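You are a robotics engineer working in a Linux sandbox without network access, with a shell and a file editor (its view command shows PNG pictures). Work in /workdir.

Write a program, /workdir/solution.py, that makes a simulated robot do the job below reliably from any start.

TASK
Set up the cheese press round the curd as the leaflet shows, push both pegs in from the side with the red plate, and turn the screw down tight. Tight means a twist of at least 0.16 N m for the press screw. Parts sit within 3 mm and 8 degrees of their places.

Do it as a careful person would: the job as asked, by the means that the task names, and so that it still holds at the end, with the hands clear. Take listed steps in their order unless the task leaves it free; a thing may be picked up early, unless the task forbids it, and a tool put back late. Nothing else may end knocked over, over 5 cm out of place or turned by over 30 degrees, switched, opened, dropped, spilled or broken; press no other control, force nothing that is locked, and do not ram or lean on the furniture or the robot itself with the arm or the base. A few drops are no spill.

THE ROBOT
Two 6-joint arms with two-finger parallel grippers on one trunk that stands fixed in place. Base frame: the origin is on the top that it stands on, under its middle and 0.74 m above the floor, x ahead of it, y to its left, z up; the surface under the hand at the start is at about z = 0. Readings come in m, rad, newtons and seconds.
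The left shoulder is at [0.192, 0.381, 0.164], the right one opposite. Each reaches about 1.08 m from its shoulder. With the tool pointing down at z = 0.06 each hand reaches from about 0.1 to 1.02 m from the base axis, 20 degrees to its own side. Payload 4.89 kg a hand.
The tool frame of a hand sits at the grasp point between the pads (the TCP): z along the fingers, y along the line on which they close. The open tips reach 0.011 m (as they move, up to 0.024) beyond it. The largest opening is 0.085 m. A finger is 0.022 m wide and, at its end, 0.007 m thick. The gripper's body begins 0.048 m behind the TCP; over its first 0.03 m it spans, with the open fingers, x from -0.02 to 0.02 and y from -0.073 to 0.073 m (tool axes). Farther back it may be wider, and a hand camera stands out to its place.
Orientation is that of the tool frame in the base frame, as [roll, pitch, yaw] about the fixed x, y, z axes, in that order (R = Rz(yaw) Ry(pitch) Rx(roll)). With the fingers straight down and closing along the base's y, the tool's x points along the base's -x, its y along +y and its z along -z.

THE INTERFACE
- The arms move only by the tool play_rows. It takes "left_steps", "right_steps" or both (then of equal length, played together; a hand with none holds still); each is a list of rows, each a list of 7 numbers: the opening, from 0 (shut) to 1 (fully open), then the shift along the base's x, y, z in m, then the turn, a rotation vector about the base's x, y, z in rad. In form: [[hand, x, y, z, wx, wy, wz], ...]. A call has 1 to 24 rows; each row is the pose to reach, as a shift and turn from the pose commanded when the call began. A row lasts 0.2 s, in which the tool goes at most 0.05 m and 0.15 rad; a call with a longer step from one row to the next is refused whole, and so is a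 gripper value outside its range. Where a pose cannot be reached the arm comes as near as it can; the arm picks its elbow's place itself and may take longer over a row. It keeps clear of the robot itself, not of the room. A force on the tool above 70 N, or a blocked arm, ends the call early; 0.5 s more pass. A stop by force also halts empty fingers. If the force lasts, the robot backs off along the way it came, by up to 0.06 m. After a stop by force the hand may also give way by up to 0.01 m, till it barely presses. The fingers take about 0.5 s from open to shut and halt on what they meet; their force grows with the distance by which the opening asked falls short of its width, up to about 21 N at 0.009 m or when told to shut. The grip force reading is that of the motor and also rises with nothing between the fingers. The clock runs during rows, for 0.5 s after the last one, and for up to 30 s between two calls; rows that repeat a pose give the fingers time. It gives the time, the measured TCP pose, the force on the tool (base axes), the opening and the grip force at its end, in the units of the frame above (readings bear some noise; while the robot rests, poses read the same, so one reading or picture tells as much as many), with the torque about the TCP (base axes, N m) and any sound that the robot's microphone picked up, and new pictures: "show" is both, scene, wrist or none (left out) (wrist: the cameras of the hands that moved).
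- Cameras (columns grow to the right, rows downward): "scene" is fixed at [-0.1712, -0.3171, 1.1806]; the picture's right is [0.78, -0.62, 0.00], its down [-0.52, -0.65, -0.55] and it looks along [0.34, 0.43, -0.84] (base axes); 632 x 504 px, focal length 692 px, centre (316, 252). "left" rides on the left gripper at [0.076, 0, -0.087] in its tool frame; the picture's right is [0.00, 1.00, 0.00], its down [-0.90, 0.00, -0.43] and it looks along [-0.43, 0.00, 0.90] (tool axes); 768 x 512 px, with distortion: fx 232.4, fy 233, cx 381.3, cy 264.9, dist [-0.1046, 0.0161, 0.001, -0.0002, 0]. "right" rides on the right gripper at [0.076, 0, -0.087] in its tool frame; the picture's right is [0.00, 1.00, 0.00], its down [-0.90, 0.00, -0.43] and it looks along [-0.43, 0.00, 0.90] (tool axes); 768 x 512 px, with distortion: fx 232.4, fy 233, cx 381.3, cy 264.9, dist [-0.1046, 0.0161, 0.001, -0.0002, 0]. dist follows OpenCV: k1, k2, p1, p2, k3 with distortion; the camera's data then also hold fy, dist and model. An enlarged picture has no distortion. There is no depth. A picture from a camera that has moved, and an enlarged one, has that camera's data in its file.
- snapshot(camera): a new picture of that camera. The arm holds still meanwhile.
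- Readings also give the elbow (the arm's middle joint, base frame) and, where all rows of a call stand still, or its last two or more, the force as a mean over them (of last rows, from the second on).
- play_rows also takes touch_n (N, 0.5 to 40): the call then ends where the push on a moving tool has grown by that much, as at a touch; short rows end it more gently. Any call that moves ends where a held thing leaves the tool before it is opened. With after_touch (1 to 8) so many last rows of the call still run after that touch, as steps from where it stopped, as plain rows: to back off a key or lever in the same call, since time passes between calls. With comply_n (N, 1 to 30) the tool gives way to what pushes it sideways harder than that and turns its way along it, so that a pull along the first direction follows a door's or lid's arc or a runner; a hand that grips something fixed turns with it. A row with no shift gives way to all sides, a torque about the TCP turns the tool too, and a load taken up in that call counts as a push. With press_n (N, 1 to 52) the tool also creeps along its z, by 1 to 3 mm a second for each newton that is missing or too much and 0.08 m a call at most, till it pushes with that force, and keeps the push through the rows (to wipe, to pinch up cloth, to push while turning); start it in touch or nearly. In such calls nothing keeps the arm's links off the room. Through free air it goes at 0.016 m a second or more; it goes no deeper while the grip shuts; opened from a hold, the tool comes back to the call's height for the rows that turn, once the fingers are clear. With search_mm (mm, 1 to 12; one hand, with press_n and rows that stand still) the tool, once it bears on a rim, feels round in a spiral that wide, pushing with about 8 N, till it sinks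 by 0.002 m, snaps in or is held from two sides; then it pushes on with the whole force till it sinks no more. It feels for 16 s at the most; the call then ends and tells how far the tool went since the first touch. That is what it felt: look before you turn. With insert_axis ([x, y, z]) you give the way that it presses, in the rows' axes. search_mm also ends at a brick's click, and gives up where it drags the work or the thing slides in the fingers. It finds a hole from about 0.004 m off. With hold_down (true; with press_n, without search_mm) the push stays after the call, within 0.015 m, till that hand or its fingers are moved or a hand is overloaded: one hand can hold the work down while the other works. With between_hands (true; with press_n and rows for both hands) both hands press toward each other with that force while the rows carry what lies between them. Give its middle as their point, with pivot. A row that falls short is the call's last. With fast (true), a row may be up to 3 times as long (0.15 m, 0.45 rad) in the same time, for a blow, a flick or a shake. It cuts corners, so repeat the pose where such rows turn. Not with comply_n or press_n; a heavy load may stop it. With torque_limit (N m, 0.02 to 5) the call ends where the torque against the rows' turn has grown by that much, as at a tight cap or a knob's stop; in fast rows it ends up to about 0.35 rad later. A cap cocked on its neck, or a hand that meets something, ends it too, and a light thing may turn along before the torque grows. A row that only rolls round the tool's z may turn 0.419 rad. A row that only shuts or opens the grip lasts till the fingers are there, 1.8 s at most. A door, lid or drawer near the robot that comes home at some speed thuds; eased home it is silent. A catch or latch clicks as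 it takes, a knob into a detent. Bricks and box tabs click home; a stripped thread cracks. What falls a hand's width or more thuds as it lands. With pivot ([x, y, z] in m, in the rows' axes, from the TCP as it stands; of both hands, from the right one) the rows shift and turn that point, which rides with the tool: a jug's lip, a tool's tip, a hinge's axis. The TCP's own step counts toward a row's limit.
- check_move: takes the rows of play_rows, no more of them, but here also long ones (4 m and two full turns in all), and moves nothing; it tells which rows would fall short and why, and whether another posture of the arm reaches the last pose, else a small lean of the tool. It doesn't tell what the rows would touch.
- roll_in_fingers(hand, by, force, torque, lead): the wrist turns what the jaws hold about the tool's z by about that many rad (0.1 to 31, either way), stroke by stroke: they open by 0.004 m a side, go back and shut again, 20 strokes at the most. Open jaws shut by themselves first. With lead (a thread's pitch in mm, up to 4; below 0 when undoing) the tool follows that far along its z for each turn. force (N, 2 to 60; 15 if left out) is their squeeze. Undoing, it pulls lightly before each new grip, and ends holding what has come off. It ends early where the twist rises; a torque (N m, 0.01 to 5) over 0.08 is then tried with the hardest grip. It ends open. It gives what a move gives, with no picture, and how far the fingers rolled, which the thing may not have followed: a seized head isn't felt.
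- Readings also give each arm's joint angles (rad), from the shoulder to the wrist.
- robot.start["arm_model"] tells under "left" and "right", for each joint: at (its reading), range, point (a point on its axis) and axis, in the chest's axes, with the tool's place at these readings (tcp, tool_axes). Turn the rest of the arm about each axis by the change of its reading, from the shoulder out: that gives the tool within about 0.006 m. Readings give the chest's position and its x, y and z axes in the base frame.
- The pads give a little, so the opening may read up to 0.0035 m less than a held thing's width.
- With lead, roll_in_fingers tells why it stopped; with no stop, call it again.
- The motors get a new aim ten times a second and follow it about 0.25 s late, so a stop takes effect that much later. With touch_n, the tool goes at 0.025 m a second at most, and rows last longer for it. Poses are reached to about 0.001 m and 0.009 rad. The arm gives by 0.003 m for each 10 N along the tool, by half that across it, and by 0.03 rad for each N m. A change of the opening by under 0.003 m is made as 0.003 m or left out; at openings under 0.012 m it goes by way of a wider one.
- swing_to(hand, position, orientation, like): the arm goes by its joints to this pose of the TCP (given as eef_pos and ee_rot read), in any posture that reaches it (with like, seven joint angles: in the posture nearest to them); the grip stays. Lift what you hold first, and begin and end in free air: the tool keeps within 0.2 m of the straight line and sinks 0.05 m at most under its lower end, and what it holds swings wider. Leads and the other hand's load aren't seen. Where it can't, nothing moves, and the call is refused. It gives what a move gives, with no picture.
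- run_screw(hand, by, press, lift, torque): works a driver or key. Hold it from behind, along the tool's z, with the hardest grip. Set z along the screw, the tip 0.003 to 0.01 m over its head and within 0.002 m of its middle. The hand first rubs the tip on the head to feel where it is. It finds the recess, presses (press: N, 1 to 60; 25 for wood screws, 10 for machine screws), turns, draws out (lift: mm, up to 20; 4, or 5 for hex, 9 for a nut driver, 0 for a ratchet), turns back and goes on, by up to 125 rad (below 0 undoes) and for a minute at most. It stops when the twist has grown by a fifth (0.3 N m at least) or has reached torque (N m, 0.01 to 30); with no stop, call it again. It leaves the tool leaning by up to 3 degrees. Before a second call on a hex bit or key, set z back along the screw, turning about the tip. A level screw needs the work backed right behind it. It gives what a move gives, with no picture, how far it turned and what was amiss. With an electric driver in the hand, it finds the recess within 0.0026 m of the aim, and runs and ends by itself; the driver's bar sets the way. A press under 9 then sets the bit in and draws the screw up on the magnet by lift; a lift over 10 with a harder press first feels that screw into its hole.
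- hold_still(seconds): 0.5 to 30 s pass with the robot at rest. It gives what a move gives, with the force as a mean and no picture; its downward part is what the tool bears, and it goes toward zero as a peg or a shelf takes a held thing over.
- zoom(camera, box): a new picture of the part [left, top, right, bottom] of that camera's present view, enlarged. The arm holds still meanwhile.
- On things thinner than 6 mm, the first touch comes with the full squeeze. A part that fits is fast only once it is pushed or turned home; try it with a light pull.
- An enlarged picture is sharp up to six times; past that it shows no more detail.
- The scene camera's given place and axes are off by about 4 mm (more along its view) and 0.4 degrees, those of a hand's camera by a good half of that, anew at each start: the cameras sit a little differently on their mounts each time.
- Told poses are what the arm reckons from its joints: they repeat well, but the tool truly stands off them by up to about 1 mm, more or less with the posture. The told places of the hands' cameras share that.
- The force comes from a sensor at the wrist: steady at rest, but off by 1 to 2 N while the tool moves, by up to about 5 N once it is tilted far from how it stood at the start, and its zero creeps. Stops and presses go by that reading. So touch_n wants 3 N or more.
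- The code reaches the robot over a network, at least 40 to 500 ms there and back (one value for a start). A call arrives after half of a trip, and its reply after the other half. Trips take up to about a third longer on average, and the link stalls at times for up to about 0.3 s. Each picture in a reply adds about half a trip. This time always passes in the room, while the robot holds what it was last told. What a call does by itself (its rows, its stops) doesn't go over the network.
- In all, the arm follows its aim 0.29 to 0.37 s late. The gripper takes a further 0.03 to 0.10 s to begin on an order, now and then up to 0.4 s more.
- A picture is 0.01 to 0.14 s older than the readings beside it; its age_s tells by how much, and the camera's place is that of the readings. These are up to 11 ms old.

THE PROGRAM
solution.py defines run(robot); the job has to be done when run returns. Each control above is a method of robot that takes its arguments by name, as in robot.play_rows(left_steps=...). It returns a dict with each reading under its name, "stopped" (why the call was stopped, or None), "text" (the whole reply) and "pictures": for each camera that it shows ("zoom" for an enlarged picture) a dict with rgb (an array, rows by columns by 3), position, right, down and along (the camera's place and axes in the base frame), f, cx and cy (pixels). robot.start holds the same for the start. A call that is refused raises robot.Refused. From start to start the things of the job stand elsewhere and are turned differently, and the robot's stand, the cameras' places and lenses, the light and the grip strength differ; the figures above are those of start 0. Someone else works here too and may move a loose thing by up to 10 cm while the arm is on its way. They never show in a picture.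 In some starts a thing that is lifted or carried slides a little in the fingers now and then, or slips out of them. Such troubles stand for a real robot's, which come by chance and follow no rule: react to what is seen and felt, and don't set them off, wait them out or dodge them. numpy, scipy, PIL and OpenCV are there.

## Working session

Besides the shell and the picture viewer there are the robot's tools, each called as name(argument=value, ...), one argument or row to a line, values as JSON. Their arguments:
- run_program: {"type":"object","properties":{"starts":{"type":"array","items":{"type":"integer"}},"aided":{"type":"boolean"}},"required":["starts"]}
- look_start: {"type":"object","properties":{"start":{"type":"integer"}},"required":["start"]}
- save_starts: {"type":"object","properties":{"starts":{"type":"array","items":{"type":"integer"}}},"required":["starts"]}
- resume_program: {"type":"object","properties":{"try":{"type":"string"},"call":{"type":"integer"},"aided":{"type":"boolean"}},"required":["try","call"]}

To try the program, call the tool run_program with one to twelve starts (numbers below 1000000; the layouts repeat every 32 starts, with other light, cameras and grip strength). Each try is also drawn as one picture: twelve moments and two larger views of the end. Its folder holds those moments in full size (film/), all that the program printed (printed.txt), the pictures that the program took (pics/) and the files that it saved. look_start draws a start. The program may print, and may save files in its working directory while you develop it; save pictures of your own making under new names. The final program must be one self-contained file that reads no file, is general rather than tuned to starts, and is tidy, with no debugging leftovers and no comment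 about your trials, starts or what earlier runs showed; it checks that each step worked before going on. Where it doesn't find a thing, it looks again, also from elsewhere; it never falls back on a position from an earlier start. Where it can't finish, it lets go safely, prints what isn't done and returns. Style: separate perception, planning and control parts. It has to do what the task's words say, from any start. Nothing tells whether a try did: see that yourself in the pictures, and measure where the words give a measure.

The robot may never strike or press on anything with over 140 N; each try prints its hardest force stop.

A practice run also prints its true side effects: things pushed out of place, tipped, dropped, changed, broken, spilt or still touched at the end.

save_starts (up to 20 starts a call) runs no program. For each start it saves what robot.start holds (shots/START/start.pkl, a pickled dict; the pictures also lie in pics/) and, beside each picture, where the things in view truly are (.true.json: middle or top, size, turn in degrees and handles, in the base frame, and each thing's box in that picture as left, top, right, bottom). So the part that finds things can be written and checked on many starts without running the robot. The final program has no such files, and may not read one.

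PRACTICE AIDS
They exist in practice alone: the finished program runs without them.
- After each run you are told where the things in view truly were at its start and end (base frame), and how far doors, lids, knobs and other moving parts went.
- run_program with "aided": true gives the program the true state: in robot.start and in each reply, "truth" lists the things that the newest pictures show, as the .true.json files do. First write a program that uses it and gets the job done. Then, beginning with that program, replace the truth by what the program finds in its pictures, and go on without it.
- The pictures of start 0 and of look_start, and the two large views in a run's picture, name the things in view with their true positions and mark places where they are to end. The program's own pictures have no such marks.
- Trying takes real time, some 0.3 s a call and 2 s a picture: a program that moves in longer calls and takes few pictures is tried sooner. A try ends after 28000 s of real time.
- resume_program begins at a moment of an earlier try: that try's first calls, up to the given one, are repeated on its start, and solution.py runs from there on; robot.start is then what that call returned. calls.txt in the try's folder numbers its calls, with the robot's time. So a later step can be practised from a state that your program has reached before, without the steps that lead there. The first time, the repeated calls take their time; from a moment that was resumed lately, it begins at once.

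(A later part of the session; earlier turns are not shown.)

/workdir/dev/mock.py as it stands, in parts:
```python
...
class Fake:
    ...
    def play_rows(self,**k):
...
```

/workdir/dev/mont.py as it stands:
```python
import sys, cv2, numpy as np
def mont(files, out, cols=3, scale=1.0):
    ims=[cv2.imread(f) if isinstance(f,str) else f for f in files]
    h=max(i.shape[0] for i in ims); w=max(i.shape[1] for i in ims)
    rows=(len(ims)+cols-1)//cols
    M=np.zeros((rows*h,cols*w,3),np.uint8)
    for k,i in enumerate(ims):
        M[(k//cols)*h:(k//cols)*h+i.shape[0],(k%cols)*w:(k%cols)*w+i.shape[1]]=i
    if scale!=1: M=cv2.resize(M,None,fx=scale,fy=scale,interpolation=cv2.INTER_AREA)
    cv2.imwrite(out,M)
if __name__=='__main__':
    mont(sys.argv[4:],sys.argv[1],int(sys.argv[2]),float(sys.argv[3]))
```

resume_program(
  try="048_start22",
  call=172,
  aided=true,
)

```text
start 22: the program ran to its end; ended at 416 s after 12 calls; force stops 0; side effects: cp hoop is still touched; picture: runs/049_start22/film.png
truly, at the start (base frame, m): cheese press base middle [0.377, 0.023, 0.021], turned -3.0 degrees; press post middle [0.32, -0.135, 0.096], turned -57.0 degrees; locking peg middle [0.192, -0.233, 0.006], turned -102.0 degrees; press post middle [0.096, -0.088, 0.014], turned 102.0 degrees; locking peg middle [0.274, -0.27, 0.006], turned -79.0 degrees; whey dish middle [0.264, 0.194, 0.012], turned -79.0 degrees; drainer middle [0.216, 0.382, 0.009], turned -177.0 degrees; round curd middle [0.46, 0.292, 0.021], turned 122.0 degrees; mould hoop middle [0.318, 0.359, 0.026], turned 92.0 degrees; follower middle [0.553, -0.288, 0.017], turned 171.0 degrees; pressure block middle [0.364, -0.347, 0.013], turned -31.0 degrees; cross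 beam middle [0.182, -0.028, 0.015], turned 97.0 degrees; press screw middle [0.419, -0.128, 0.016], turned 38.0 degrees; leaflet middle [0.616, 0.069, 0.133], turned -90.0 degrees; post holder middle [0.445, -0.29, 0.017], turned -90.0 degrees; curd saucer middle [0.417, 0.232, 0.004], turned -92.0 degrees
truly, at the end (base frame, m): cheese press base middle [0.377, 0.023, 0.021], turned -3.0 degrees; press post middle [0.32, -0.135, 0.096], turned -57.0 degrees; locking peg middle [0.192, -0.233, 0.006], turned -102.0 degrees; press post middle [0.096, -0.088, 0.014], turned 102.0 degrees; locking peg middle [0.274, -0.27, 0.006], turned -79.0 degrees; whey dish middle [0.378, 0.023, 0.048], turned -81.0 degrees; drainer middle [0.385, 0.013, 0.069], turned -45.0 degrees; round curd middle [0.377, 0.025, 0.076], turned 100.0 degrees; mould hoop middle [0.377, 0.023, 0.117], turned 44.0 degrees; follower middle [0.553, -0.288, 0.017], turned 171.0 degrees; pressure block middle [0.364, -0.347, 0.013], turned -31.0 degrees; cross beam middle [0.182, -0.028, 0.015], turned 97.0 degrees; press screw middle [0.419, -0.128, 0.016], turned 38.0 degrees; leaflet middle [0.616, 0.069, 0.133], turned -90.0 degrees; curd saucer middle [0.417, 0.232, 0.004], turned -92.0 degrees; door gable middle [0.475, -0.625, 0.059], turned -90.0 degrees
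'yaw': -92.0, 'tilt': 0, 'foot_top_z': [0.0, 0.009]}
up 32 left pos [376.7  22.9 125.4] F [-0.3  0.5 -0.9] M [-0.03 -0.03 -0.01] gap 0.0672 None
    {'name': 'whey dish', 'centre': [0.378, 0.023, 0.048], 'size': [0.114, 0.114, 0.024], 'yaw': -81.0, 'tilt': 0, 'foot_top_z': [0.036, 0.06]}
    {'name': 'drainer', 'centre': [0.383, 0.017, 0.065], 'size': [0.076, 0.076, 0.018], 'yaw': -46.0, 'tilt': 28, 'foot_top_z': [0.037, 0.094]}
    {'name': 'round curd', 'centre': [0.379, 0.021, 0.078], 'size': [0.056, 0.056, 0.036], 'yaw': 103.0, 'tilt': 28, 'foot_top_z': [0.046, 0.111]}
    {'name': 'mould hoop', 'centre': [0.377, 0.022, 0.109], 'size': [0.066, 0.066, 0.052], 'yaw': 44.0, 'tilt': 3, 'foot_top_z': [0.081, 0.137]}
    {'name': 'curd saucer', 'centre': [0.417, 0.232, 0.004], 'size': [0.091, 0.091, 0.008], 'yaw': -92.0, 'tilt': 0, 'foot_top_z': [0.0, 0.009]}
up 36 left pos [376.6  22.8 129.9] F [ 0.6  0.1 -1. ] M [ 0.03  0.11 -0.01] gap 0.0672 None
    {'name': 'whey dish', 'centre': [0.378, 0.023, 0.048], 'size': [0.114, 0.114, 0.024], 'yaw': -81.0, 'tilt': 0, 'foot_top_z': [0.036, 0.06]}
    {'name': 'drainer', 'centre': [0.384, 0.015, 0.068], 'size': [0.076, 0.076, 0.018], 'yaw': -45.0, 'tilt': 33, 'foot_top_z': [0.036, 0.099]}
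    {'name': 'round curd', 'centre': [0.379, 0.022, 0.079], 'size': [0.056, 0.056, 0.036], 'yaw': 102.0, 'tilt': 33, 'foot_top_z': [0.044, 0.114]}
    {'name': 'mould hoop', 'centre': [0.377, 0.022, 0.114], 'size': [0.066, 0.066, 0.052], 'yaw': 44.0, 'tilt': 3, 'foot_top_z': [0.086, 0.142]}
    {'name': 'curd saucer', 'centre': [0.417, 0.232, 0.004], 'size': [0.091, 0.091, 0.008], 'yaw': -92.0, 'tilt': 0, 'foot_top_z': [0.0, 0.009]}
up 40 left pos [376.4  22.8 133.6] F [-0.1 -1.4 -2. ] M [0.24 0.01 0.  ] gap 0.0672 None
    {'name': 'whey dish', 'centre': [0.378, 0.023, 0.048], 'size': [0.114, 0.114, 0.024], 'yaw': -81.0, 'tilt': 0, 'foot_top_z': [0.036, 0.06]}
    {'name': 'drainer', 'centre': [0.385, 0.014, 0.069], 'size': [0.076, 0.076, 0.018], 'yaw': -45.0, 'tilt': 38, 'foot_top_z': [0.036, 0.103]}
    {'name': 'round curd', 'centre': [0.377, 0.025, 0.076], 'size': [0.056, 0.056, 0.036], 'yaw': 100.0, 'tilt': 38, 'foot_top_z': [0.04, 0.112]}
    {'name': 'mould hoop', 'centre': [0.377, 0.023, 0.117], 'size': [0.066, 0.066, 0.052], 'yaw': 44.0, 'tilt': 3, 'foot_top_z': [0.089, 0.145]}
    {'name': 'curd saucer', 'centre': [0.417, 0.232, 0.004], 'size': [0.091, 0.091, 0.008], 'yaw': -92.0, 'tilt': 0, 'foot_top_z': [0.0, 0.009]}
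```

```bash
cd /workdir && cut -c1-200 runs/049_start22/printed.txt | grep -v "saucer\|whey" | head -40; python dev/mont.py viz/a.png 3 0.8 $(ls runs/049_start22/pics/*left.png | head -6)
```

```text
start left pos [376.9  23.   93.3] F [-0.4  0.  -0.5] M [0.04 0.   0.  ] gap 0.0672 stopped in row 4 (left hand): the force on the tool changed by as much as was asked; the commanded pose now lies on 
still left pos [377.   22.7  93.7] F [ 0.2 -0.8 -1. ] M [0.02 0.01 0.02] gap 0.0672 None
    {'name': 'drainer', 'centre': [0.378, 0.023, 0.049], 'size': [0.076, 0.076, 0.018], 'yaw': -46.0, 'tilt': 1, 'foot_top_z': [0.04, 0.059]}
    {'name': 'round curd', 'centre': [0.378, 0.022, 0.063], 'size': [0.056, 0.056, 0.036], 'yaw': 107.0, 'tilt': 1, 'foot_top_z': [0.045, 0.082]}
    {'name': 'mould hoop', 'centre': [0.378, 0.022, 0.077], 'size': [0.066, 0.066, 0.052], 'yaw': 44.0, 'tilt': 3, 'foot_top_z': [0.049, 0.105]}
up 4 left pos [376.6  22.9  97.3] F [ 0.1 -0.1 -1.4] M [ 0.05  0.04 -0.01] gap 0.0672 None
    {'name': 'drainer', 'centre': [0.378, 0.023, 0.051], 'size': [0.076, 0.076, 0.018], 'yaw': -46.0, 'tilt': 3, 'foot_top_z': [0.04, 0.063]}
    {'name': 'round curd', 'centre': [0.378, 0.023, 0.065], 'size': [0.056, 0.056, 0.036], 'yaw': 107.0, 'tilt': 3, 'foot_top_z': [0.045, 0.086]}
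    {'name': 'mould hoop', 'centre': [0.378, 0.023, 0.081], 'size': [0.066, 0.066, 0.052], 'yaw': 44.0, 'tilt': 3, 'foot_top_z': [0.053, 0.109]}
up 8 left pos [376.6  23.  101.7] F [-0.7 -0.7 -2.1] M [ 0.11 -0.09 -0.02] gap 0.0672 None
    {'name': 'drainer', 'centre': [0.378, 0.022, 0.053], 'size': [0.076, 0.076, 0.018], 'yaw': -46.0, 'tilt': 7, 'foot_top_z': [0.04, 0.067]}
    {'name': 'round curd', 'centre': [0.377, 0.023, 0.067], 'size': [0.056, 0.056, 0.036], 'yaw': 107.0, 'tilt': 7, 'foot_top_z': [0.045, 0.09]}
    {'name': 'mould hoop', 'centre': [0.377, 0.023, 0.085], 'size': [0.066, 0.066, 0.052], 'yaw': 44.0, 'tilt': 3, 'foot_top_z': [0.057, 0.113]}
up 12 left pos [376.7  23.  106. ] F [-0.3  0.1 -1.2] M [ 0.01 -0.05 -0.01] gap 0.0672 None
    {'name': 'drainer', 'centre': [0.379, 0.022, 0.055], 'size': [0.076, 0.076, 0.018], 'yaw': -46.0, 'tilt': 10, 'foot_top_z': [0.039, 0.072]}
    {'name': 'round curd', 'centre': [0.378, 0.023, 0.069], 'size': [0.056, 0.056, 0.036], 'yaw': 106.0, 'tilt': 10, 'foot_top_z': [0.045, 0.094]}
    {'name': 'mould hoop', 'centre': [0.377, 0.023, 0.09], 'size': [0.066, 0.066, 0.052], 'yaw': 44.0, 'tilt': 3, 'foot_top_z': [0.062, 0.118]}
up 16 left pos [376.7  23.  109.2] F [ 0.3 -0.4 -2. ] M [ 0.09  0.05 -0.02] gap 0.0672 None
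    {'name': 'drainer', 'centre': [0.379, 0.021, 0.057], 'size': [0.076, 0.076, 0.018], 'yaw': -46.0, 'tilt': 13, 'foot_top_z': [0.039, 0.075]}
    {'name': 'round curd', 'centre': [0.378, 0.022, 0.071], 'size': [0.056, 0.056, 0.036], 'yaw': 106.0, 'tilt': 13, 'foot_top_z': [0.045, 0.097]}
    {'name': 'mould hoop', 'centre': [0.377, 0.023, 0.093], 'size': [0.066, 0.066, 0.052], 'yaw': 44.0, 'tilt': 3, 'foot_top_z': [0.065, 0.121]}
up 20 left pos [377.2  22.4 113.7] F [ 0.  -0.6 -0.9] M [ 0.1  -0.01  0.  ] gap 0.0672 None
    {'name': 'drainer', 'centre': [0.38, 0.02, 0.059], 'size': [0.076, 0.076, 0.018], 'yaw': -46.0, 'tilt': 17, 'foot_top_z': [0.038, 0.081]}
    {'name': 'round curd', 'centre': [0.379, 0.021, 0.073], 'size': [0.056, 0.056, 0.036], 'yaw': 105.0, 'tilt': 17, 'foot_top_z': [0.046, 0.101]}
    {'name': 'mould hoop', 'centre': [0.378, 0.022, 0.097], 'size': [0.066, 0.066, 0.052], 'yaw': 44.0, 'tilt': 3, 'foot_top_z': [0.069, 0.125]}
up 24 left pos [377.2  22.6 117.6] F [-0.5 -1.  -2.5] M [ 0.17 -0.05 -0.02] gap 0.0672 None
    {'name': 'drainer', 'centre': [0.381, 0.019, 0.061], 'size': [0.076, 0.076, 0.018], 'yaw': -46.0, 'tilt': 21, 'foot_top_z': [0.038, 0.085]}
    {'name': 'round curd', 'centre': [0.379, 0.021, 0.075], 'size': [0.056, 0.056, 0.036], 'yaw': 104.0, 'tilt': 21, 'foot_top_z': [0.046, 0.105]}
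    {'name': 'mould hoop', 'centre': [0.378, 0.022, 0.101], 'size': [0.066, 0.066, 0.052], 'yaw': 44.0, 'tilt': 3, 'foot_top_z': [0.073, 0.13]}
up 28 left pos [376.6  22.7 121.7] F [-0.8 -0.6 -1.5] M [ 0.13 -0.1  -0.01] gap 0.0672 None
    {'name': 'drainer', 'centre': [0.382, 0.018, 0.064], 'size': [0.076, 0.076, 0.018], 'yaw': -46.0, 'tilt': 25, 'foot_top_z': [0.037, 0.09]}
    {'name': 'round curd', 'centre': [0.379, 0.021, 0.077], 'size': [0.056, 0.056, 0.036], 'yaw': 104.0, 'tilt': 25, 'foot_top_z': [0.046, 0.109]}
    {'name': 'mould hoop', 'centre': [0.378, 0.022, 0.106], 'size': [0.066, 0.066, 0.052], 'yaw': 44.0, 'tilt': 3, 'foot_top_z': [0.078, 0.134]}
up 32 left pos [376.7  22.9 125.4] F [-0.3  0.5 -0.9] M [-0.03 -0.03 -0.01] gap 0.0672 None
    {'name': 'drainer', 'centre': [0.383, 0.017, 0.065], 'size': [0.076, 0.076, 0.018], 'yaw': -46.0, 'tilt': 28, 'foot_top_z': [0.037, 0.094]}
    {'name': 'round curd', 'centre': [0.379, 0.021, 0.078], 'size': [0.056, 0.056, 0.036], 'yaw': 103.0, 'tilt': 28, 'foot_top_z': [0.046, 0.111]}
    {'name': 'mould hoop', 'centre': [0.377, 0.022, 0.109], 'size': [0.066, 0.066, 0.052], 'yaw': 44.0, 'tilt': 3, 'foot_top_z': [0.081, 0.137]}
up 36 left pos [376.6  22.8 129.9] F [ 0.6  0.1 -1. ] M [ 0.03  0.11 -0.01] gap 0.0672 None
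    {'name': 'drainer', 'centre': [0.384, 0.015, 0.068], 'size': [0.076, 0.076, 0.018], 'yaw': -45.0, 'tilt': 33, 'foot_top_z': [0.036, 0.099]}
    {'name': 'round curd', 'centre': [0.379, 0.022, 0.079], 'size': [0.056, 0.056, 0.036], 'yaw': 102.0, 'tilt': 33, 'foot_top_z': [0.044, 0.114]}
```

View /workdir/viz/a.png

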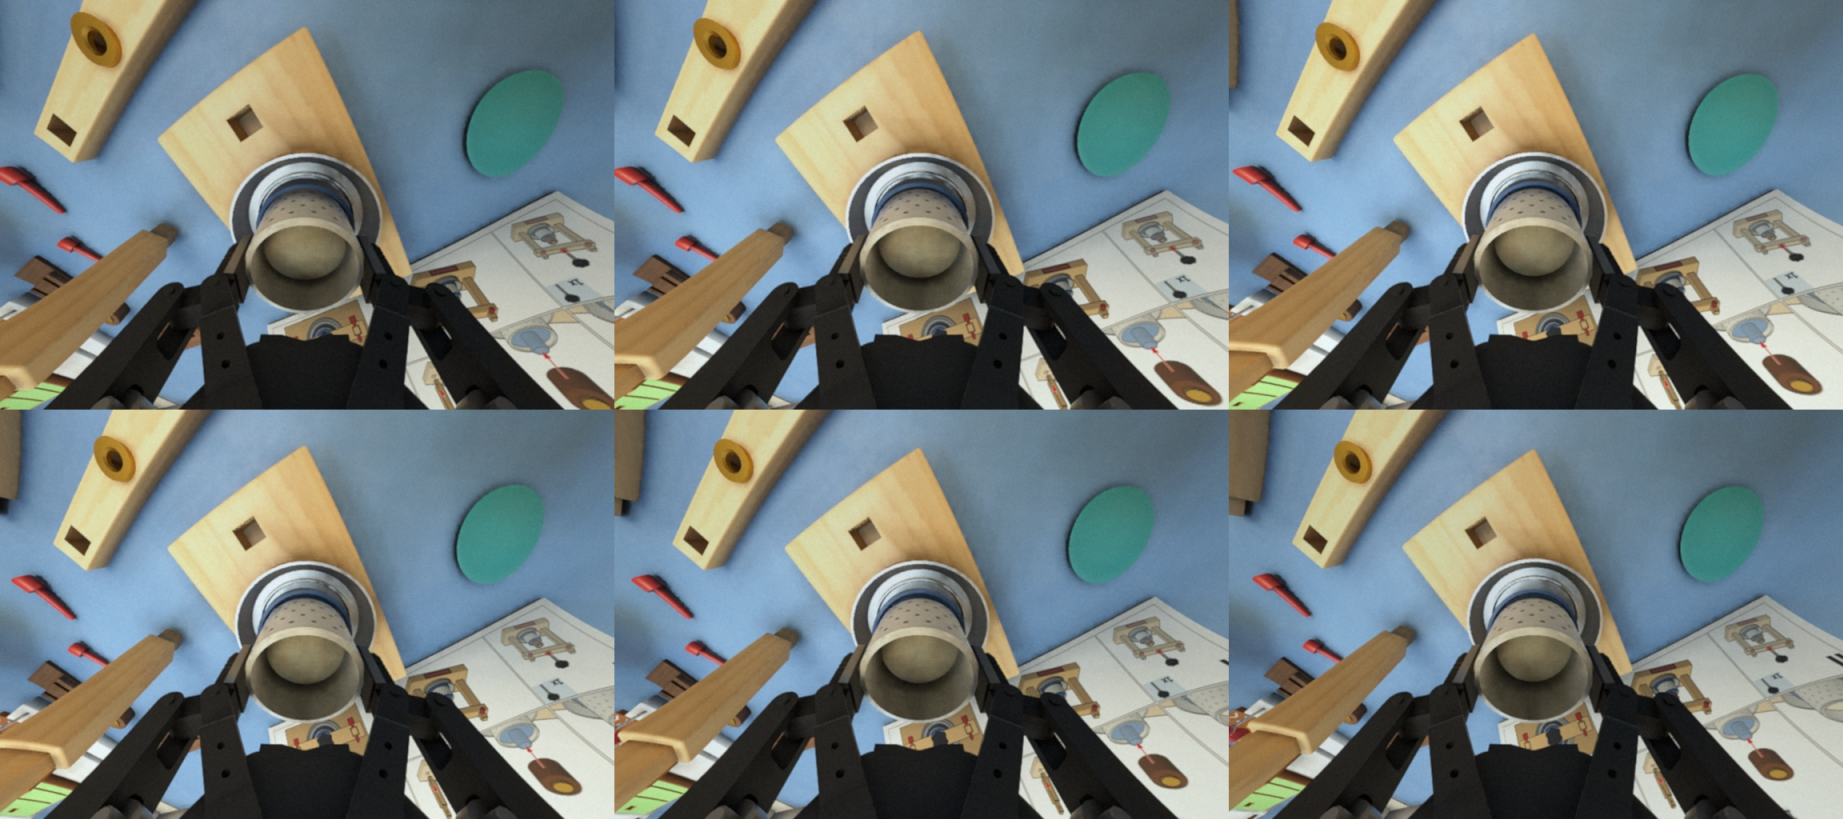

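```bash
cd /workdir && cat > solution.py <<'EOF'
import numpy as np
def show(tag, r):
    print(tag, *[f"{a} pos {np.round(np.array(r[a+'_eef_pos'])*1000,1)} F {np.round(r[a+'_force'],1)} M {np.round(r[a+'_moment'],2)} gap {r[a+'_finger_gap']}" for a in ('left','right') if r[a+'_eef_pos'][2] < 0.2], str(r.get('stopped'))[:40])
def truth(r):
    print('   ', *[f"{t['name'][-5:]} {t['centre']} tilt {t['tilt']};" for t in r.get('truth') or [] if any(k in t['name'] for k in ('round curd','hoop','drain'))])
def run(robot):
    r = robot.start
    show('start', r)
    arm = 'left'
    r = robot.play_rows(left_steps=[[0.88,0,0,0,0,0,0]]*3, show='wrist'); show('open', r); truth(r)
    r = robot.hold_still(seconds=2); truth(robot.snapshot(camera=arm))
    r = robot.play_rows(left_steps=[[0.88,0,0,0.01*k,0,0,0] for k in (1,2,3,4,5,5)], show='wrist'); show('up', r); truth(r)
EOF
```

```text
(no output)
```

resume_program(
  try="048_start22",
  call=172,
  aided=true,
)

```text
start 22: the program ran to its end; ended at 405 s after 4 calls; force stops 0; side effects: none; picture: runs/050_start22/film.png
truly, at the start (base frame, m): cheese press base middle [0.377, 0.023, 0.021], turned -3.0 degrees; press post middle [0.32, -0.135, 0.096], turned -57.0 degrees; locking peg middle [0.192, -0.233, 0.006], turned -102.0 degrees; press post middle [0.096, -0.088, 0.014], turned 102.0 degrees; locking peg middle [0.274, -0.27, 0.006], turned -79.0 degrees; whey dish middle [0.264, 0.194, 0.012], turned -79.0 degrees; drainer middle [0.216, 0.382, 0.009], turned -177.0 degrees; round curd middle [0.46, 0.292, 0.021], turned 122.0 degrees; mould hoop middle [0.318, 0.359, 0.026], turned 92.0 degrees; follower middle [0.553, -0.288, 0.017], turned 171.0 degrees; pressure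 block middle [0.364, -0.347, 0.013], turned -31.0 degrees; cross beam middle [0.182, -0.028, 0.015], turned 97.0 degrees; press screw middle [0.419, -0.128, 0.016], turned 38.0 degrees; leaflet middle [0.616, 0.069, 0.133], turned -90.0 degrees; post holder middle [0.445, -0.29, 0.017], turned -90.0 degrees; curd saucer middle [0.417, 0.232, 0.004], turned -92.0 degrees
truly, at the end (base frame, m): cheese press base middle [0.377, 0.023, 0.021], turned -3.0 degrees; press post middle [0.32, -0.135, 0.096], turned -57.0 degrees; locking peg middle [0.192, -0.233, 0.006], turned -102.0 degrees; press post middle [0.096, -0.088, 0.014], turned 102.0 degrees; locking peg middle [0.274, -0.27, 0.006], turned -79.0 degrees; whey dish middle [0.378, 0.023, 0.048], turned -81.0 degrees; drainer middle [0.378, 0.022, 0.049], turned -46.0 degrees; round curd middle [0.378, 0.022, 0.063], turned 107.0 degrees; mould hoop middle [0.378, 0.021, 0.071], turned 44.0 degrees; follower middle [0.553, -0.288, 0.017], turned 171.0 degrees; pressure block middle [0.364, -0.347, 0.013], turned -31.0 degrees; cross beam middle [0.182, -0.028, 0.015], turned 97.0 degrees; press screw middle [0.419, -0.128, 0.016], turned 38.0 degrees; leaflet middle [0.616, 0.069, 0.133], turned -90.0 degrees; curd saucer middle [0.417, 0.232, 0.004], turned -92.0 degrees; door gable middle [0.475, -0.625, 0.059], turned -90.0 degrees
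start left pos [376.9  23.   93.3] F [-0.4  0.  -0.5] M [0.04 0.   0.  ] gap 0.0672 stopped in row 4 (left hand): the force 
open left pos [376.9  22.9  93.4] F [ 0.2 -0.1 -0.4] M [0.01 0.02 0.  ] gap 0.0747 None
    ainer [0.378, 0.022, 0.049] tilt 0;  curd [0.378, 0.022, 0.063] tilt 0;  hoop [0.378, 0.021, 0.071] tilt 0;
    ainer [0.378, 0.022, 0.049] tilt 0;  curd [0.378, 0.022, 0.063] tilt 0;  hoop [0.378, 0.021, 0.071] tilt 0;
up left pos [376.9  22.8 143.4] F [-0.5 -0.6 -0.4] M [ 0.09 -0.08  0.  ] gap 0.0747 None
    ainer [0.378, 0.022, 0.049] tilt 0;  curd [0.378, 0.022, 0.063] tilt 0;  hoop [0.378, 0.021, 0.071] tilt 0;
```

```bash
cd /workdir && cat > solution.py <<'EOF'
import numpy as np
def show(tag, r):
    print(tag, *[f"{a} pos {np.round(np.array(r[a+'_eef_pos'])*1000,1)} rot {r[a+'_ee_rot']} F {np.round(r[a+'_force'],1)} gap {r[a+'_finger_gap']}" for a in ('left','right') if r[a+'_eef_pos'][2] < 0.2], str(r.get('stopped'))[:40])
def truth(r):
    print('   ', *[f"{t['name'][-5:]} {t['centre']} tilt {t['tilt']} {t['foot_top_z']};" for t in r.get('truth') or [] if any(k in t['name'] for k in ('round curd','hoop','drain'))])
def run(robot):
    r = robot.start
    show('start', r)
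    truth(robot.snapshot(camera='left'))
    for d in (12, 10, 3, 3, 3, 3, 3):
        n = max(int(d / 2.2), 1)
        r = robot.play_rows(left_steps=[[0,0,0,-0.001*d*k/n,0,0,0] for k in list(range(1,n+1))+[n]], touch_n=4, show='wrist'); show(f'down {d}', r); truth(r)
EOF
```

```text
(no output)
```

resume_program(
  try="048_start22",
  call=170,
  aided=true,
)

```text
start 22: the program ran to its end; ended at 403 s after 8 calls; force stops 0; side effects: cp hoop is still touched; picture: runs/051_start22/film.png
truly, at the start (base frame, m): cheese press base middle [0.377, 0.023, 0.021], turned -3.0 degrees; press post middle [0.32, -0.135, 0.096], turned -57.0 degrees; locking peg middle [0.192, -0.233, 0.006], turned -102.0 degrees; press post middle [0.096, -0.088, 0.014], turned 102.0 degrees; locking peg middle [0.274, -0.27, 0.006], turned -79.0 degrees; whey dish middle [0.264, 0.194, 0.012], turned -79.0 degrees; drainer middle [0.216, 0.382, 0.009], turned -177.0 degrees; round curd middle [0.46, 0.292, 0.021], turned 122.0 degrees; mould hoop middle [0.318, 0.359, 0.026], turned 92.0 degrees; follower middle [0.553, -0.288, 0.017], turned 171.0 degrees; pressure block middle [0.364, -0.347, 0.013], turned -31.0 degrees; cross beam middle [0.182, -0.028, 0.015], turned 97.0 degrees; press screw middle [0.419, -0.128, 0.016], turned 38.0 degrees; leaflet middle [0.616, 0.069, 0.133], turned -90.0 degrees; post holder middle [0.445, -0.29, 0.017], turned -90.0 degrees; curd saucer middle [0.417, 0.232, 0.004], turned -92.0 degrees
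truly, at the end (base frame, m): cheese press base middle [0.377, 0.023, 0.021], turned -3.0 degrees; press post middle [0.32, -0.135, 0.096], turned -57.0 degrees; locking peg middle [0.192, -0.233, 0.006], turned -102.0 degrees; press post middle [0.096, -0.088, 0.014], turned 102.0 degrees; locking peg middle [0.274, -0.27, 0.006], turned -79.0 degrees; whey dish middle [0.378, 0.023, 0.048], turned -81.0 degrees; drainer middle [0.377, 0.023, 0.049], turned -46.0 degrees; round curd middle [0.378, 0.023, 0.063], turned 107.0 degrees; mould hoop middle [0.378, 0.023, 0.072], turned 44.0 degrees; follower middle [0.553, -0.288, 0.017], turned 171.0 degrees; pressure block middle [0.364, -0.347, 0.013], turned -31.0 degrees; cross beam middle [0.182, -0.028, 0.015], turned 97.0 degrees; press screw middle [0.419, -0.128, 0.016], turned 38.0 degrees; curd saucer middle [0.417, 0.232, 0.004], turned -92.0 degrees; leaflet middle [0.616, 0.069, 0.133], turned -90.0 degrees; door gable middle [0.475, -0.625, 0.059], turned -90.0 degrees
start left pos [377.   23.8 125.4] rot [-3.141, 0.005, 2.566] F [-0.4 -1.5  0.1] gap 0.0672 None
    ainer [0.377, 0.023, 0.049] tilt 0 [0.04, 0.058];  curd [0.378, 0.023, 0.063] tilt 0 [0.045, 0.081];  hoop [0.378, 0.023, 0.109] tilt 1 [0.083, 0.135];
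down 12 left pos [377.4  23.4 113.7] rot [-3.141, 0.005, 2.566] F [-0.2 -0.6 -0.9] gap 0.0672 None
    ainer [0.377, 0.023, 0.049] tilt 0 [0.04, 0.058];  curd [0.378, 0.023, 0.063] tilt 0 [0.045, 0.081];  hoop [0.378, 0.023, 0.097] tilt 1 [0.071, 0.124];
down 10 left pos [377.2  23.3 103.3] rot [-3.141, 0.005, 2.566] F [ 0.  -0.4 -0.5] gap 0.0672 None
    ainer [0.377, 0.023, 0.049] tilt 0 [0.04, 0.058];  curd [0.378, 0.023, 0.063] tilt 0 [0.045, 0.081];  hoop [0.378, 0.023, 0.087] tilt 1 [0.061, 0.114];
down 3 left pos [377.3  23.4 100.1] rot [-3.141, 0.005, 2.566] F [ 0.  -1.  -0.3] gap 0.0672 None
    ainer [0.377, 0.023, 0.049] tilt 0 [0.04, 0.058];  curd [0.378, 0.023, 0.063] tilt 0 [0.045, 0.081];  hoop [0.378, 0.023, 0.084] tilt 1 [0.057, 0.11];
down 3 left pos [377.5  23.2  97.8] rot [-3.141, 0.005, 2.566] F [ 0.4 -0.6 -0.4] gap 0.0672 None
    ainer [0.377, 0.023, 0.049] tilt 0 [0.04, 0.058];  curd [0.378, 0.023, 0.063] tilt 0 [0.045, 0.081];  hoop [0.378, 0.023, 0.081] tilt 1 [0.055, 0.108];
down 3 left pos [377.6  23.3  94.5] rot [-3.141, 0.005, 2.566] F [-0.6  0.1 -0.7] gap 0.0672 None
    ainer [0.377, 0.023, 0.049] tilt 0 [0.04, 0.058];  curd [0.378, 0.023, 0.063] tilt 0 [0.045, 0.081];  hoop [0.378, 0.023, 0.078] tilt 1 [0.052, 0.105];
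down 3 left pos [377.5  23.4  91.3] rot [-3.141, 0.005, 2.566] F [-0.6 -0.7 -0.3] gap 0.0672 None
    ainer [0.377, 0.023, 0.049] tilt 0 [0.04, 0.058];  curd [0.378, 0.023, 0.063] tilt 0 [0.045, 0.081];  hoop [0.378, 0.023, 0.075] tilt 1 [0.049, 0.102];
down 3 left pos [377.4  23.3  88.3] rot [-3.141, 0.005, 2.566] F [-0.1 -0.6 -0.5] gap 0.0672 None
    ainer [0.377, 0.023, 0.049] tilt 0 [0.04, 0.058];  curd [0.378, 0.023, 0.063] tilt 0 [0.045, 0.081];  hoop [0.378, 0.023, 0.072] tilt 1 [0.046, 0.098];
```

```bash
cd /workdir && cp /tmp/final_v1.py solution.py; grep -c "beam would not go\|screw would not go" runs/0[34]*/printed.txt | grep -v ":0"; cat dev/spy.py; cat dev/askew.py
```

```text
runs/035_start6/printed.txt:4
runs/036_start18/printed.txt:1
runs/038_start40/printed.txt:1
runs/040_start108/printed.txt:1
# ---- development logging (never part of the final program)
import pickle, sys, time, traceback
exec(open('/workdir/dev/devkit.py').read())
SPY = dict(n=0, truth=[], rig=None, looks=[], quiet=0)
RESUME = globals().get('RESUME')
def log(*a, **k):
    rig = SPY['rig']
    with open('log.txt', 'a') as f: print(f"[{SPY['n']} {rig.state['clock'] if rig else 0:.0f}s c{time.process_time():.0f}]", *a, file=f, **k)
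class Counted:
    def __init__(self, robot): self.__dict__.update(robot=robot, Refused=robot.Refused, start=robot.start)
    def __getattr__(self, name):
        f = getattr(self.robot, name)
        def g(**kw):
            SPY['n'] += 1; r = f(**kw)
            if r.get('truth'): SPY['truth'] = r['truth']
            if r.get('stopped') and 'as much as' not in r['stopped']: log('  STOP', name, r['stopped'][:150])
            if name == 'play_rows' and 'short' in r['text']: log('  TEXT', r['text'][max(r['text'].index('short') - 30, 0):][:130].replace('\n', ' '))
            for k in r:
                if 'sound' in k or 'heard' in k: log('  SOUND', r[k])
            return r
        return g
def snap(rig):
    S = rig.scene; things = S.parts + S.bystanders
    return dict(state={k: v for k, v in rig.state.items() if k not in ('pictures', 'truth')}, edge=S.left_edge,
                things=[(t.T, t.held, t.fitted, t.side) for t in things],
                arms=[dict(cal=a.camera.calibrated, corr=a.camera.correction, aim=a.aim, opening=a.opening, table=np.median(np.vstack(a.camera.samples), 0),
                           load=a.load and (things.index(a.load.thing), a.load.T)) for a in rig.arms])
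def restore(rig, ck):
    S = rig.scene; things = S.parts + S.bystanders; S.left_edge = ck['edge']
    for t, v in zip(things, ck['things']): t.T, t.held, t.fitted, t.side = v
    for a, c in zip(rig.arms, ck['arms']):
        a.camera.correction = c['corr']; a.camera.calibrated = c.get('cal', True); a.aim = c['aim']; a.opening = c['opening']; a.camera.samples = [np.tile(c['table'], (50000, 1))]
        a.load = c['load'] and Load(things[c['load'][0]], c['load'][1])
    if ck.get('heights') is not None: S.set_clutter(ck["heights"], [])
def err(kind, T):
    c = [np.array(t['centre']) - apply(T, BODIES[kind].middle) for t in SPY['truth'] if ALL.get(t['name']) == kind]
    return 'e' + str(np.round(-min(c, key=np.linalg.norm) * 1000, 1)) if c else ''
def hook(owner, name, before=None, after=None):
    f = owner[name] if isinstance(owner, dict) else getattr(owner, name)
    def g(*a, **k):
        x = before(*a, **k) if before else None
        r = f(*a, **k)
        if after: after(r, x, *a, **k)
        return r
    owner.__setitem__(name, g) if isinstance(owner, dict) else setattr(owner, name, g)
G = globals(); mm = lambda v: np.round(np.asarray(v) * 1000, 1)
def _look(v, x, arm, *a, **k):
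    if a and a[0] is not None and not SPY['quiet'] and v.shows(v.project(a[0])).mean() < 0.95: log(f'    look covers {v.shows(v.project(a[0])).mean():.2f} f{v.lens[0,0]:.0f}')
    SPY['looks'].append(dict(n=SPY['n'], arm=arm.name, lens=v.lens, truth=SPY['truth'], **snap(arm.rig)))
    with open('looks.pkl', 'ab') as f: pickle.dump(SPY['looks'][-1], f)
hook(Arm, 'look', after=_look)
def _refit(r, T0, S, t, views, *a, **k):
    if not SPY['quiet'] or r < 0.7: log(f'    refit {t.kind} {r:.2f} v{len(views)} d{mm(t.middle - apply(T0, t.body.middle))} r{mm(np.linalg.norm(rotvec_between(T0, t.T))):.0f}', err(t.kind, t.T))
hook(Scene, 'refit', lambda S, t, *a, **k: t.T, _refit)
def _held(r, x, kind, T, tool, *a):
    T = T[0]; m = BODIES[kind].middle; log(f'    held {kind} {r.score:.2f} d{mm((apply(r.T, m) - apply(T, m)) @ tool[:3, :3])} r{np.round(rotvec_between(T, r.T) @ tool[:3, :3] * 1000)}', err(kind, r.T))
hook(G, 'fit_held', after=_held)
def _found(r, x, *a, **k):
    if r or not SPY['quiet']: log('    found', *[f'{s.kind} {s.score:.2f} {np.round(apply(s.T, BODIES[s.kind].middle)[:2], 2)}' for s in r], sep=' | ')
hook(G, 'find_things', after=_found)
def quiet(d): SPY['quiet'] += d
for name in ('explore', 'look_again'): hook(G, name, lambda *a: quiet(1), lambda *a: quiet(-1))
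for name in ('look_again', 'search_table', 'set_aside', 'push_home', 'tighten'):
    hook(G, name, lambda *a, name=name: log('--', name, np.round(a[1], 3) if name == 'look_again' else ''))
for name in ('relocate', 'relocate_press'): hook(Scene, name, after=lambda r, x, *a, name=name, **k: log('   ', name, r))
hook(Scene, 'calibrate', after=lambda r, x, S, cam, name, views: log('  calibrate', name, r, len(views), mm(cam.correction[:3, 3]), mm(rotvec_between(np.eye(4), cam.correction))))
hook(G, 'red_plate_seen', after=lambda r, x, *a: log(f'  red {r:.2f}'))
hook(G, 'plan_step', after=lambda P, x, rig, kind, failed: log('==', kind, P and f'{P.thing.kind} {P.arm.name} cost {P.cost:.2f} g{P.grasp.cost:.2f} w{P.grasp.width*1000:.0f}/{P.grasp.gap*1000:.0f} tilt {np.degrees(np.arccos(-P.tool[2,2].clip(-1,1))):.0f} side {P.place.side} at {np.round(P.thing.middle,3)} park {P.parking[0]:.1f}'))
def _go(r, x, arm, T, *a, **k):
    if 'touch_n' in k and (r or k['touch_n'] < 10): log(f"    go touch {k['touch_n']} -> {r} off{mm(arm.tool[:3, 3] - T[:3, 3])} F{arm.reading('force')} gap {arm.gap*1000:.1f}")
hook(Arm, 'go', after=_go)
hook(Arm, 'grip', after=lambda r, x, arm, o: o in (0, CURD_GAP) and log(f"    grip gap {arm.gap*1000:.1f} f{arm.reading('grasp_force')}"))
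hook(Arm, 'play', after=lambda r, x, arm, poses, **k: (r == 'fell short' and log('  SHORT', mm(arm.tool[:3, 3] - poses[-1][:3, 3]), np.round(arm.joints, 2)),
     SPY.get('wind') and (r or abs(arm.reading('moment')[2]) > 0.07) and log(f"    wind q{arm.joints[5]:.2f} m{arm.reading('moment')[2]:.2f} gap {arm.gap*1000:.1f}")))
hook(G, 'wind', lambda *a: SPY.update(wind=1), lambda *a: SPY.update(wind=0))
hook(G, 'push_in', after=lambda r, x, arm, place, *a: log('  pushed', arm.load.thing.kind, mm(misfit(arm.load.thing.kind, arm.tool @ arm.load.T, place))))
def _seat(S, part): return [mm(misfit(part.kind, part.T, p)) for p in open_places(S, part.kind)]
hook(G, 'seat', _seat, lambda r, x, S, part: min(abs(m[0]) + m[1] for m in x) < 30 and log('  seat', part.kind, r, min(x, key=lambda m: m[1])))
hook(G, 'check_peg', after=lambda r, x, arm, peg: log('  peg gap', mm(peg_gap(arm.rig.scene, peg))))
hook(G, 'check_screw', after=lambda r, x, arm, s: log('  screw gap', mm(screw_gap(arm.rig.scene)), err('screw', s.T)))
hook(Job, 'note', lambda job, t: (SPY.update(quiet=0), log('TROUBLE', t), 'worked out' in str(t) and log(traceback.format_exc())))
def _ck(job):
    if job.explored and not any(a.load for a in job.rig.arms):
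        pickle.dump(dict(snap(job.rig), heights=job.scene.heights, doubtful=job.doubtful, tight=job.tight), open(f"ck{SPY['n']:04d}.pkl", 'wb'))
hook(Job, 'recover', _ck)
_run, _explore, _Job = run, explore, Job
def run(robot):
    r = Counted(robot)
    if RESUME:
        ck = pickle.load(open(f'/workdir/runs/{RESUME[0]}/ck{RESUME[1]:04d}.pkl', 'rb')); SPY['n'] = RESUME[1]
        r.start = {**ck['state'], **robot.start, 'pictures': pickle.load(open('/workdir/shots/0/start.pkl', 'rb'))['pictures']}
    def job_of(rig):
        SPY['rig'] = rig; job = _Job(rig)
        if RESUME: restore(rig, ck); job.doubtful, job.tight, job.explored = ck['doubtful'], ck['tight'], True
        return job
    G['Job'] = job_of
    _run(r); log('END')
# dev: pretend that posts are mis-measured by a swing about their foot; stop after the beam
def _askew(r, x, arm, views):
    if arm.load.thing.kind == 'post':
        T = arm.load.T; arm.load = Load(arm.load.thing, turn_about(T[:3, 3], np.radians(ASKEW[sum(p.fitted for p in arm.rig.scene.of_kind('post'))]) * Y) @ T)
hook(G, 'measure_load', after=_askew)
ASKEW = (2.5, -3.2)
def _stop(job):
    if next_kind(job.scene) == 'peg': raise Unfinished('enough')
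hook(Job, 'step', _stop)
```

```bash
cd /workdir && cat src/56_transfers.py
```

```text
# ======================================================================================
# Planning: which hand takes which part, and how
# ======================================================================================

STANDOFF, LIFT, HOVER = 0.075, 0.06, 0.02
STROKE = 5 * np.pi / 3

# The cost put on going on from a state that is a step forward, though no single transfer leads from it into the press.
UNPLANNED = 15.0

Transfer = namedtuple("Transfer", "cost arm thing grasp tool place parking")


def slide(poses, directions, distances):
    """For each pose, the poses shifted along its direction by the distances."""
    moved = np.repeat(poses[:, None], len(distances), 1)
    moved[..., :3, 3] += np.asarray(distances)[:, None] * np.reshape(directions, (-1, 1, 3))
    return moved


def best_tool(arm, tools, checks, leeway=0.0):
    """The cost and index of the best of the tool poses; each check is a mover and the lines it must pass."""
    room = np.where(tools[:, 2, 2] < 0.1, 1.0, -1.0)
    for mover, lines, credit in checks:
        live = room >= 0
        if live.any():
            found = mover.room_on(lines[live], leeway)
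            room[live] = np.minimum(room[live], np.where(found < 0, found, found + credit))
    q = arm.kinematics.solve(tools)
    strain = (0.03 * np.abs(q[:, 5]) + 2 * np.maximum(np.abs(q[:, 5]) - 2.6, 0) + np.maximum(0.7 - q[:, 2], 0)
              + 0.5 * np.minimum(np.abs(q[:, 5] - arm.joints[5]), 0.3))
    crowding = 1.5 * (1 - np.clip(room / 0.012, 0, 1)) ** 2 + (1.5 + len(arm.missed)) * np.maximum(1 - room / SCANT, 0)
    strain += sum(2.5 * (np.linalg.norm((tools - missed) * [0.1, 0.1, 0.1, 1], axis=(1, 2)) < 0.015) for missed in arm.missed)
    cost = np.where(room < 0, np.inf, crowding + strain + 0.8 * (1 + tools[:, 2, 2]) + 0.5 * np.abs(tools[:, 2, 1]))
    return cost.min(), int(np.argmin(cost))


def grasp_frame(thing):
    """A thing's pose, less the roll of a round thing that lies on its side."""
    T = thing.T
    return frame(T[:3, 3], T[:3, 2], Z) if thing.kind not in FOLDS and abs(T[2, 2]) < 0.9 else T


def best_pick(arm, thing, grasp):
    """The cost of the best way for an arm to take a thing with a grasp, and the tool's pose for it."""
    tools = grasp_frame(thing) @ symmetries(thing.kind) @ grasp.T
    tools = tools[(tools[:, 2, 2] < -0.35) & (np.abs(tools[:, 2, 1]) < 0.4)]
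    if not len(tools):
        return np.inf, None
    cost, best = best_tool(arm, tools, [
        (arm.mover(grasp.gap, None, [thing]), slide(tools, -tools[:, :3, 2], np.linspace(0, STANDOFF, 7)), 0),
        (arm.mover(grasp.width, None, [thing]), tools[:, None], 0),
        (arm.mover(grasp.width, Load(thing, inverse(grasp.T))), slide(tools, Z, np.linspace(LIFT, 0.025, 4)), 0.004)])
    return cost, tools[best]


def released_gap(kind, width):
    return min(width + 2 * FITS[kind].play * MM, FULL_GAP)


def best_place(arm, load, width, place):
    """The cost of the best way to bring a load to its place, and the place with the part turned to suit.

    A load that is already in the hand never sits quite as planned, and so gets some leeway."""
    turns = symmetries(load.thing.kind)
    tools = place.T @ turns @ inverse(load.T)
    opened = arm.mover(released_gap(load.thing.kind, width), None, [load.thing])
    cost, best = best_tool(arm, tools, [
        (opened, slide(tools, -tools[:, :3, 2], np.linspace(0, STANDOFF, 6)), 0),
        (arm.mover(width, None, [load.thing]), slide(tools, -place.way, np.linspace(0, place.entry, 5)), 0),
        (arm.mover(width, load), slide(tools, -place.way, [place.entry + HOVER]), 0.004)], 2.5 * MM * (load is arm.load))
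    return cost, place._replace(T=place.T @ turns[best])


def plan_transfer(arms, things, places, failed=()):
    """The best way of taking one of the things to one of the places, or None; `failed` ones cost more."""
    best = None
    for grasp in grasps_for(things[0].kind):
        if best and grasp.cost > best.cost - 0.6:
            break
        for arm, thing in itertools.product(arms, things):
            cost, tool = best_pick(arm, thing, grasp)
            cost += grasp.cost + sum(0.4 + 0.8 * (t.grasp.T is grasp.T) + 0.8 * np.allclose(t.parking, arm.other.planned_parking)
                                     for t in failed if t.arm is arm and t.thing is thing)
            for place in places:
                if cost < (best.cost if best else np.inf):
                    far = distance(tool, place.T) + np.linalg.norm(place.T[:2, 3] - arm.kinematics.base[:2])
                    total = cost + 0.3 * far + best_place(arm, Load(thing, inverse(grasp.T)), grasp.width, place)[0]
                    if total < (best.cost if best else np.inf):
                        best = Transfer(total, arm, thing, grasp, tool, place, arm.other.planned_parking)
    return best


@contextmanager
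def imagined(thing, T):
    """Within this, a thing is taken to be somewhere else, or nowhere."""
    true, thing.T = thing.T, T
    try:
        yield
    finally:
        thing.T = true


def uprightness(thing):
    return abs(thing.T[2, 2]) if thing.kind in REVERSIBLE else thing.T[2, 2]


def can_pick(arms, thing):
    return any(np.isfinite(best_pick(arm, thing, grasp)[0]) for grasp in grasps_for(thing.kind) for arm in arms)


def plan_staging(arms, scene, thing, sequel, failed):
    """A transfer of a thing to a spot on the table, or None. Its cost includes `sequel()`, that of going on from there."""
    if can_pick(arms, thing):
        for spot in table_places(scene, thing, (thing.middle + scene.base.middle) / 2):
            transfer = plan_transfer(arms, [thing], [spot], failed)
            if transfer:
                with imagined(thing, spot.T):
                    cost = transfer.cost + sequel()
                if np.isfinite(cost):
                    return transfer._replace(cost=cost)
    return None


def plan_step(rig, kind, failed):
    """The next transfer towards fitting a part of this kind: into the press, to a handier spot, or of what is in its way."""
    scene, arms = rig.scene, rig.ready_arms
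    loose = scene.loose()
    things, places = [part for part in loose if part.kind == kind], open_places(scene, kind)

    def direct():
        return plan_transfer(arms, things, places, failed)

    def direct_cost():
        transfer = direct()
        return transfer.cost if transfer else np.inf

    def staged():
        def restaged(thing):
            def outlook():
                return min(direct_cost(), UNPLANNED if uprightness(thing) > righted else np.inf)

            righted = uprightness(thing) + 0.25
            return plan_staging(arms, scene, thing, outlook, failed)

        return next(filter(None, map(restaged, things)), None)

    def cleared():
        def outlook():
            return min(direct_cost(), UNPLANNED) if any(can_pick(arms, thing) for thing in things) else np.inf

        def gap_to(blocker):
            return min(np.linalg.norm(blocker.middle - thing.middle) for thing in things + [scene.base])

        as_it_is = outlook()
        for blocker in sorted((part for part in loose if part not in things), key=gap_to)[:5]:
            with imagined(blocker, None):
                blocks = outlook() < as_it_is - 2
            transfer = blocks and plan_staging(arms, scene, blocker, outlook, failed)
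            if transfer:
                return transfer
        return None

    options = []
    for extra, least, plan in ((0.0, 1.0, direct), (1.5, 3.0, staged), (2.5, 5.0, cleared)):
        for further, pans in ((0.0, Arm.PARKING), (2.5, Arm.PARKING_FAR_OUT)):
            if things and all(cost > extra + further + least for cost, _ in options):
                with rig.arms_parked(pans):
                    transfer = plan()
                options += [(transfer.cost + extra + further, transfer)] if transfer else []
    return min(options, key=lambda option: option[0])[1] if options else None


def best_hand(rig, plan):
    """The arm for which `plan(arm)`, a cost and a tool pose, comes out best, with that pose and the other arm's parking."""
    for pans in (Arm.PARKING, Arm.PARKING_FAR_OUT):
        with rig.arms_parked(pans):
            options = [(*plan(arm), arm, arm.other.planned_parking) for arm in rig.ready_arms]
        cost, tool, arm, parking = min(options, key=lambda option: option[0] + 0.5 * distance(option[1], option[2].tool))
        if np.isfinite(cost):
            return arm, tool, parking
    return None


def best_push(arm, peg, way):
    """The cost of the best pose in which the shut finger tips meet the head of a peg that is home, and that pose."""
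    head = apply(place_of(arm.rig.scene, "peg", peg.side).T, PEG_LENGTH * Z) - 2 * MM * Z
    tools = []
    for tilt, side in itertools.product(np.radians([15, 35, 0, 55]), (1, -1)):
        R = frame((0, 0, 0), np.sin(tilt) * way - np.cos(tilt) * Z, -side * way)
        tools.append(shift(head - apply(R, [-side * 0.011, 0, finger_reach(0)])) @ R)
    tools, mover = np.array(tools), arm.mover(0, None, [peg])
    behind = shift(-(FITS["peg"].slack + 6) * MM * way) @ tools
    cost, best = best_tool(arm, tools, [(mover, slide(tools, -way, np.linspace(0, 0.03, 4)), 0),
                                        (mover, slide(behind, -tools[:, :3, 2], np.linspace(0, STANDOFF, 5)), 0)])
    return cost, tools[best]


def shoves_for(scene, thing):
    """Shifts along the table that would bring a long thing that lies in a corner out into the open, the best first."""
    points = apply(thing.T, skin_of(thing.kind)[0][::5])
    if thing.kind not in ("peg", "screw", "post", "beam") or np.ptp(points[:, 2]) > 0.06:
        return []

    def room(shifts):
        moved = points + np.array(shifts)[:, None]
        edges = np.minimum(moved[..., 0] + 0.03, scene.left_edge - 0.02 - moved[..., 1])
        return np.min([scene.distance(moved, 0.06, [thing]), edges] + [capsule.depth(moved) for capsule in scene.stand], 0)

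    def merit(way):
        return np.minimum(room([way + high * Z for high in (0, 0.06, 0.12)]), 0.06).mean() - 0.03 * np.linalg.norm(way)

    along = unit(thing.T[:3, 0 if thing.kind == "beam" else 2] * [1, 1, 0])
    ways = [far * apply(turn(Z, k * np.pi / 4), along) for k in range(8) for far in (0.03, 0.05, 0.075, 0.11)]
    least = min(room([0 * X]).min(), 0) - 2 * MM
    return sorted((way for way in ways if room(np.linspace(0 * X, way, 12)).min() > least and merit(way) > merit(0 * X)),
                  key=lambda way: 0.1 * np.linalg.norm(np.cross(way, along)) - merit(way))


def best_shove(arm, thing, way):
    """The cost of the best pose from which the shut finger tips push a lying thing along the table, and that pose."""
    ahead, aside = unit(way), unit(np.cross(Z, way))
    axes = np.array([ahead, aside, Z])
    points = apply(thing.T, skin_of(thing.kind)[0]) @ axes.T
    rear = points[points[:, 0] < points[:, 0].min() + 3 * MM].mean(0)
    tips, tools = list(itertools.product((-0.011, 0.011), (-0.007, 0.007), [finger_reach(0)])), []
    for yaw, lean, sway, offset in itertools.product(
            (0, 90, 180, 270), (0, -20, -40, 15), (0, -15, 15, -30, 30), (0, -3 * MM, 3 * MM)):
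        R = tipped(sway, ahead) @ tipped(lean, aside) @ frame((0, 0, 0), -Z, ahead) @ tipped(yaw, Z)
        corners = apply(R, tips) @ axes.T
        low = corners[corners[:, 2] < corners[:, 2].min() + 4 * MM]
        leading = np.array([corners[:, 0].max(), low[:, 1].mean(), low[:, 2].min()])
        tools.append(shift(([rear[0] - 7 * MM, rear[1] + offset, 2 * MM] - leading) @ axes) @ R)
    tools, beside, backing = np.array(tools), arm.mover(0, None, [thing]), np.linspace(0, STANDOFF, 6)
    cost, best = best_tool(arm, tools, [(arm.mover(0, None), slide(tools, -tools[:, :3, 2], backing), 0),
                                        (beside, slide(tools, way, np.linspace(0, 1, 9)), 0),
                                        (beside, slide(shift(way) @ tools, -tools[:, :3, 2], backing), 0)])
    return cost, tools[best]


def knob_pose(screw, orientation):
    """The tool's pose, turned as given, in which the pads lie beside the screw's knob."""
    return pose(orientation[:3, :3], apply(screw.T, (SCREW_KNOB + 0.009) * Z))


def best_knob_grip(arm, screw, gap):
    """The cost of turning the screw's knob from above with this arm, and the tool's pose at the start of a stroke."""
    tools = knob_pose(screw, TOOL_DOWN) @ symmetries("screw")
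    roll = np.nan_to_num(arm.kinematics.solve(tools)[:, 5] * arm.kinematics.mirror[1], nan=np.pi)
    room = arm.mover(gap, None, [screw]).room_on(slide(tools, Z, np.linspace(-0.01, STANDOFF, 6)))
    free = np.sum((room >= 0) & (np.abs(roll) < STROKE / 2 + 0.14)) > 20
    return 0.0 if free else np.inf, tools[np.argmin(np.abs(roll + STROKE / 2))]
```

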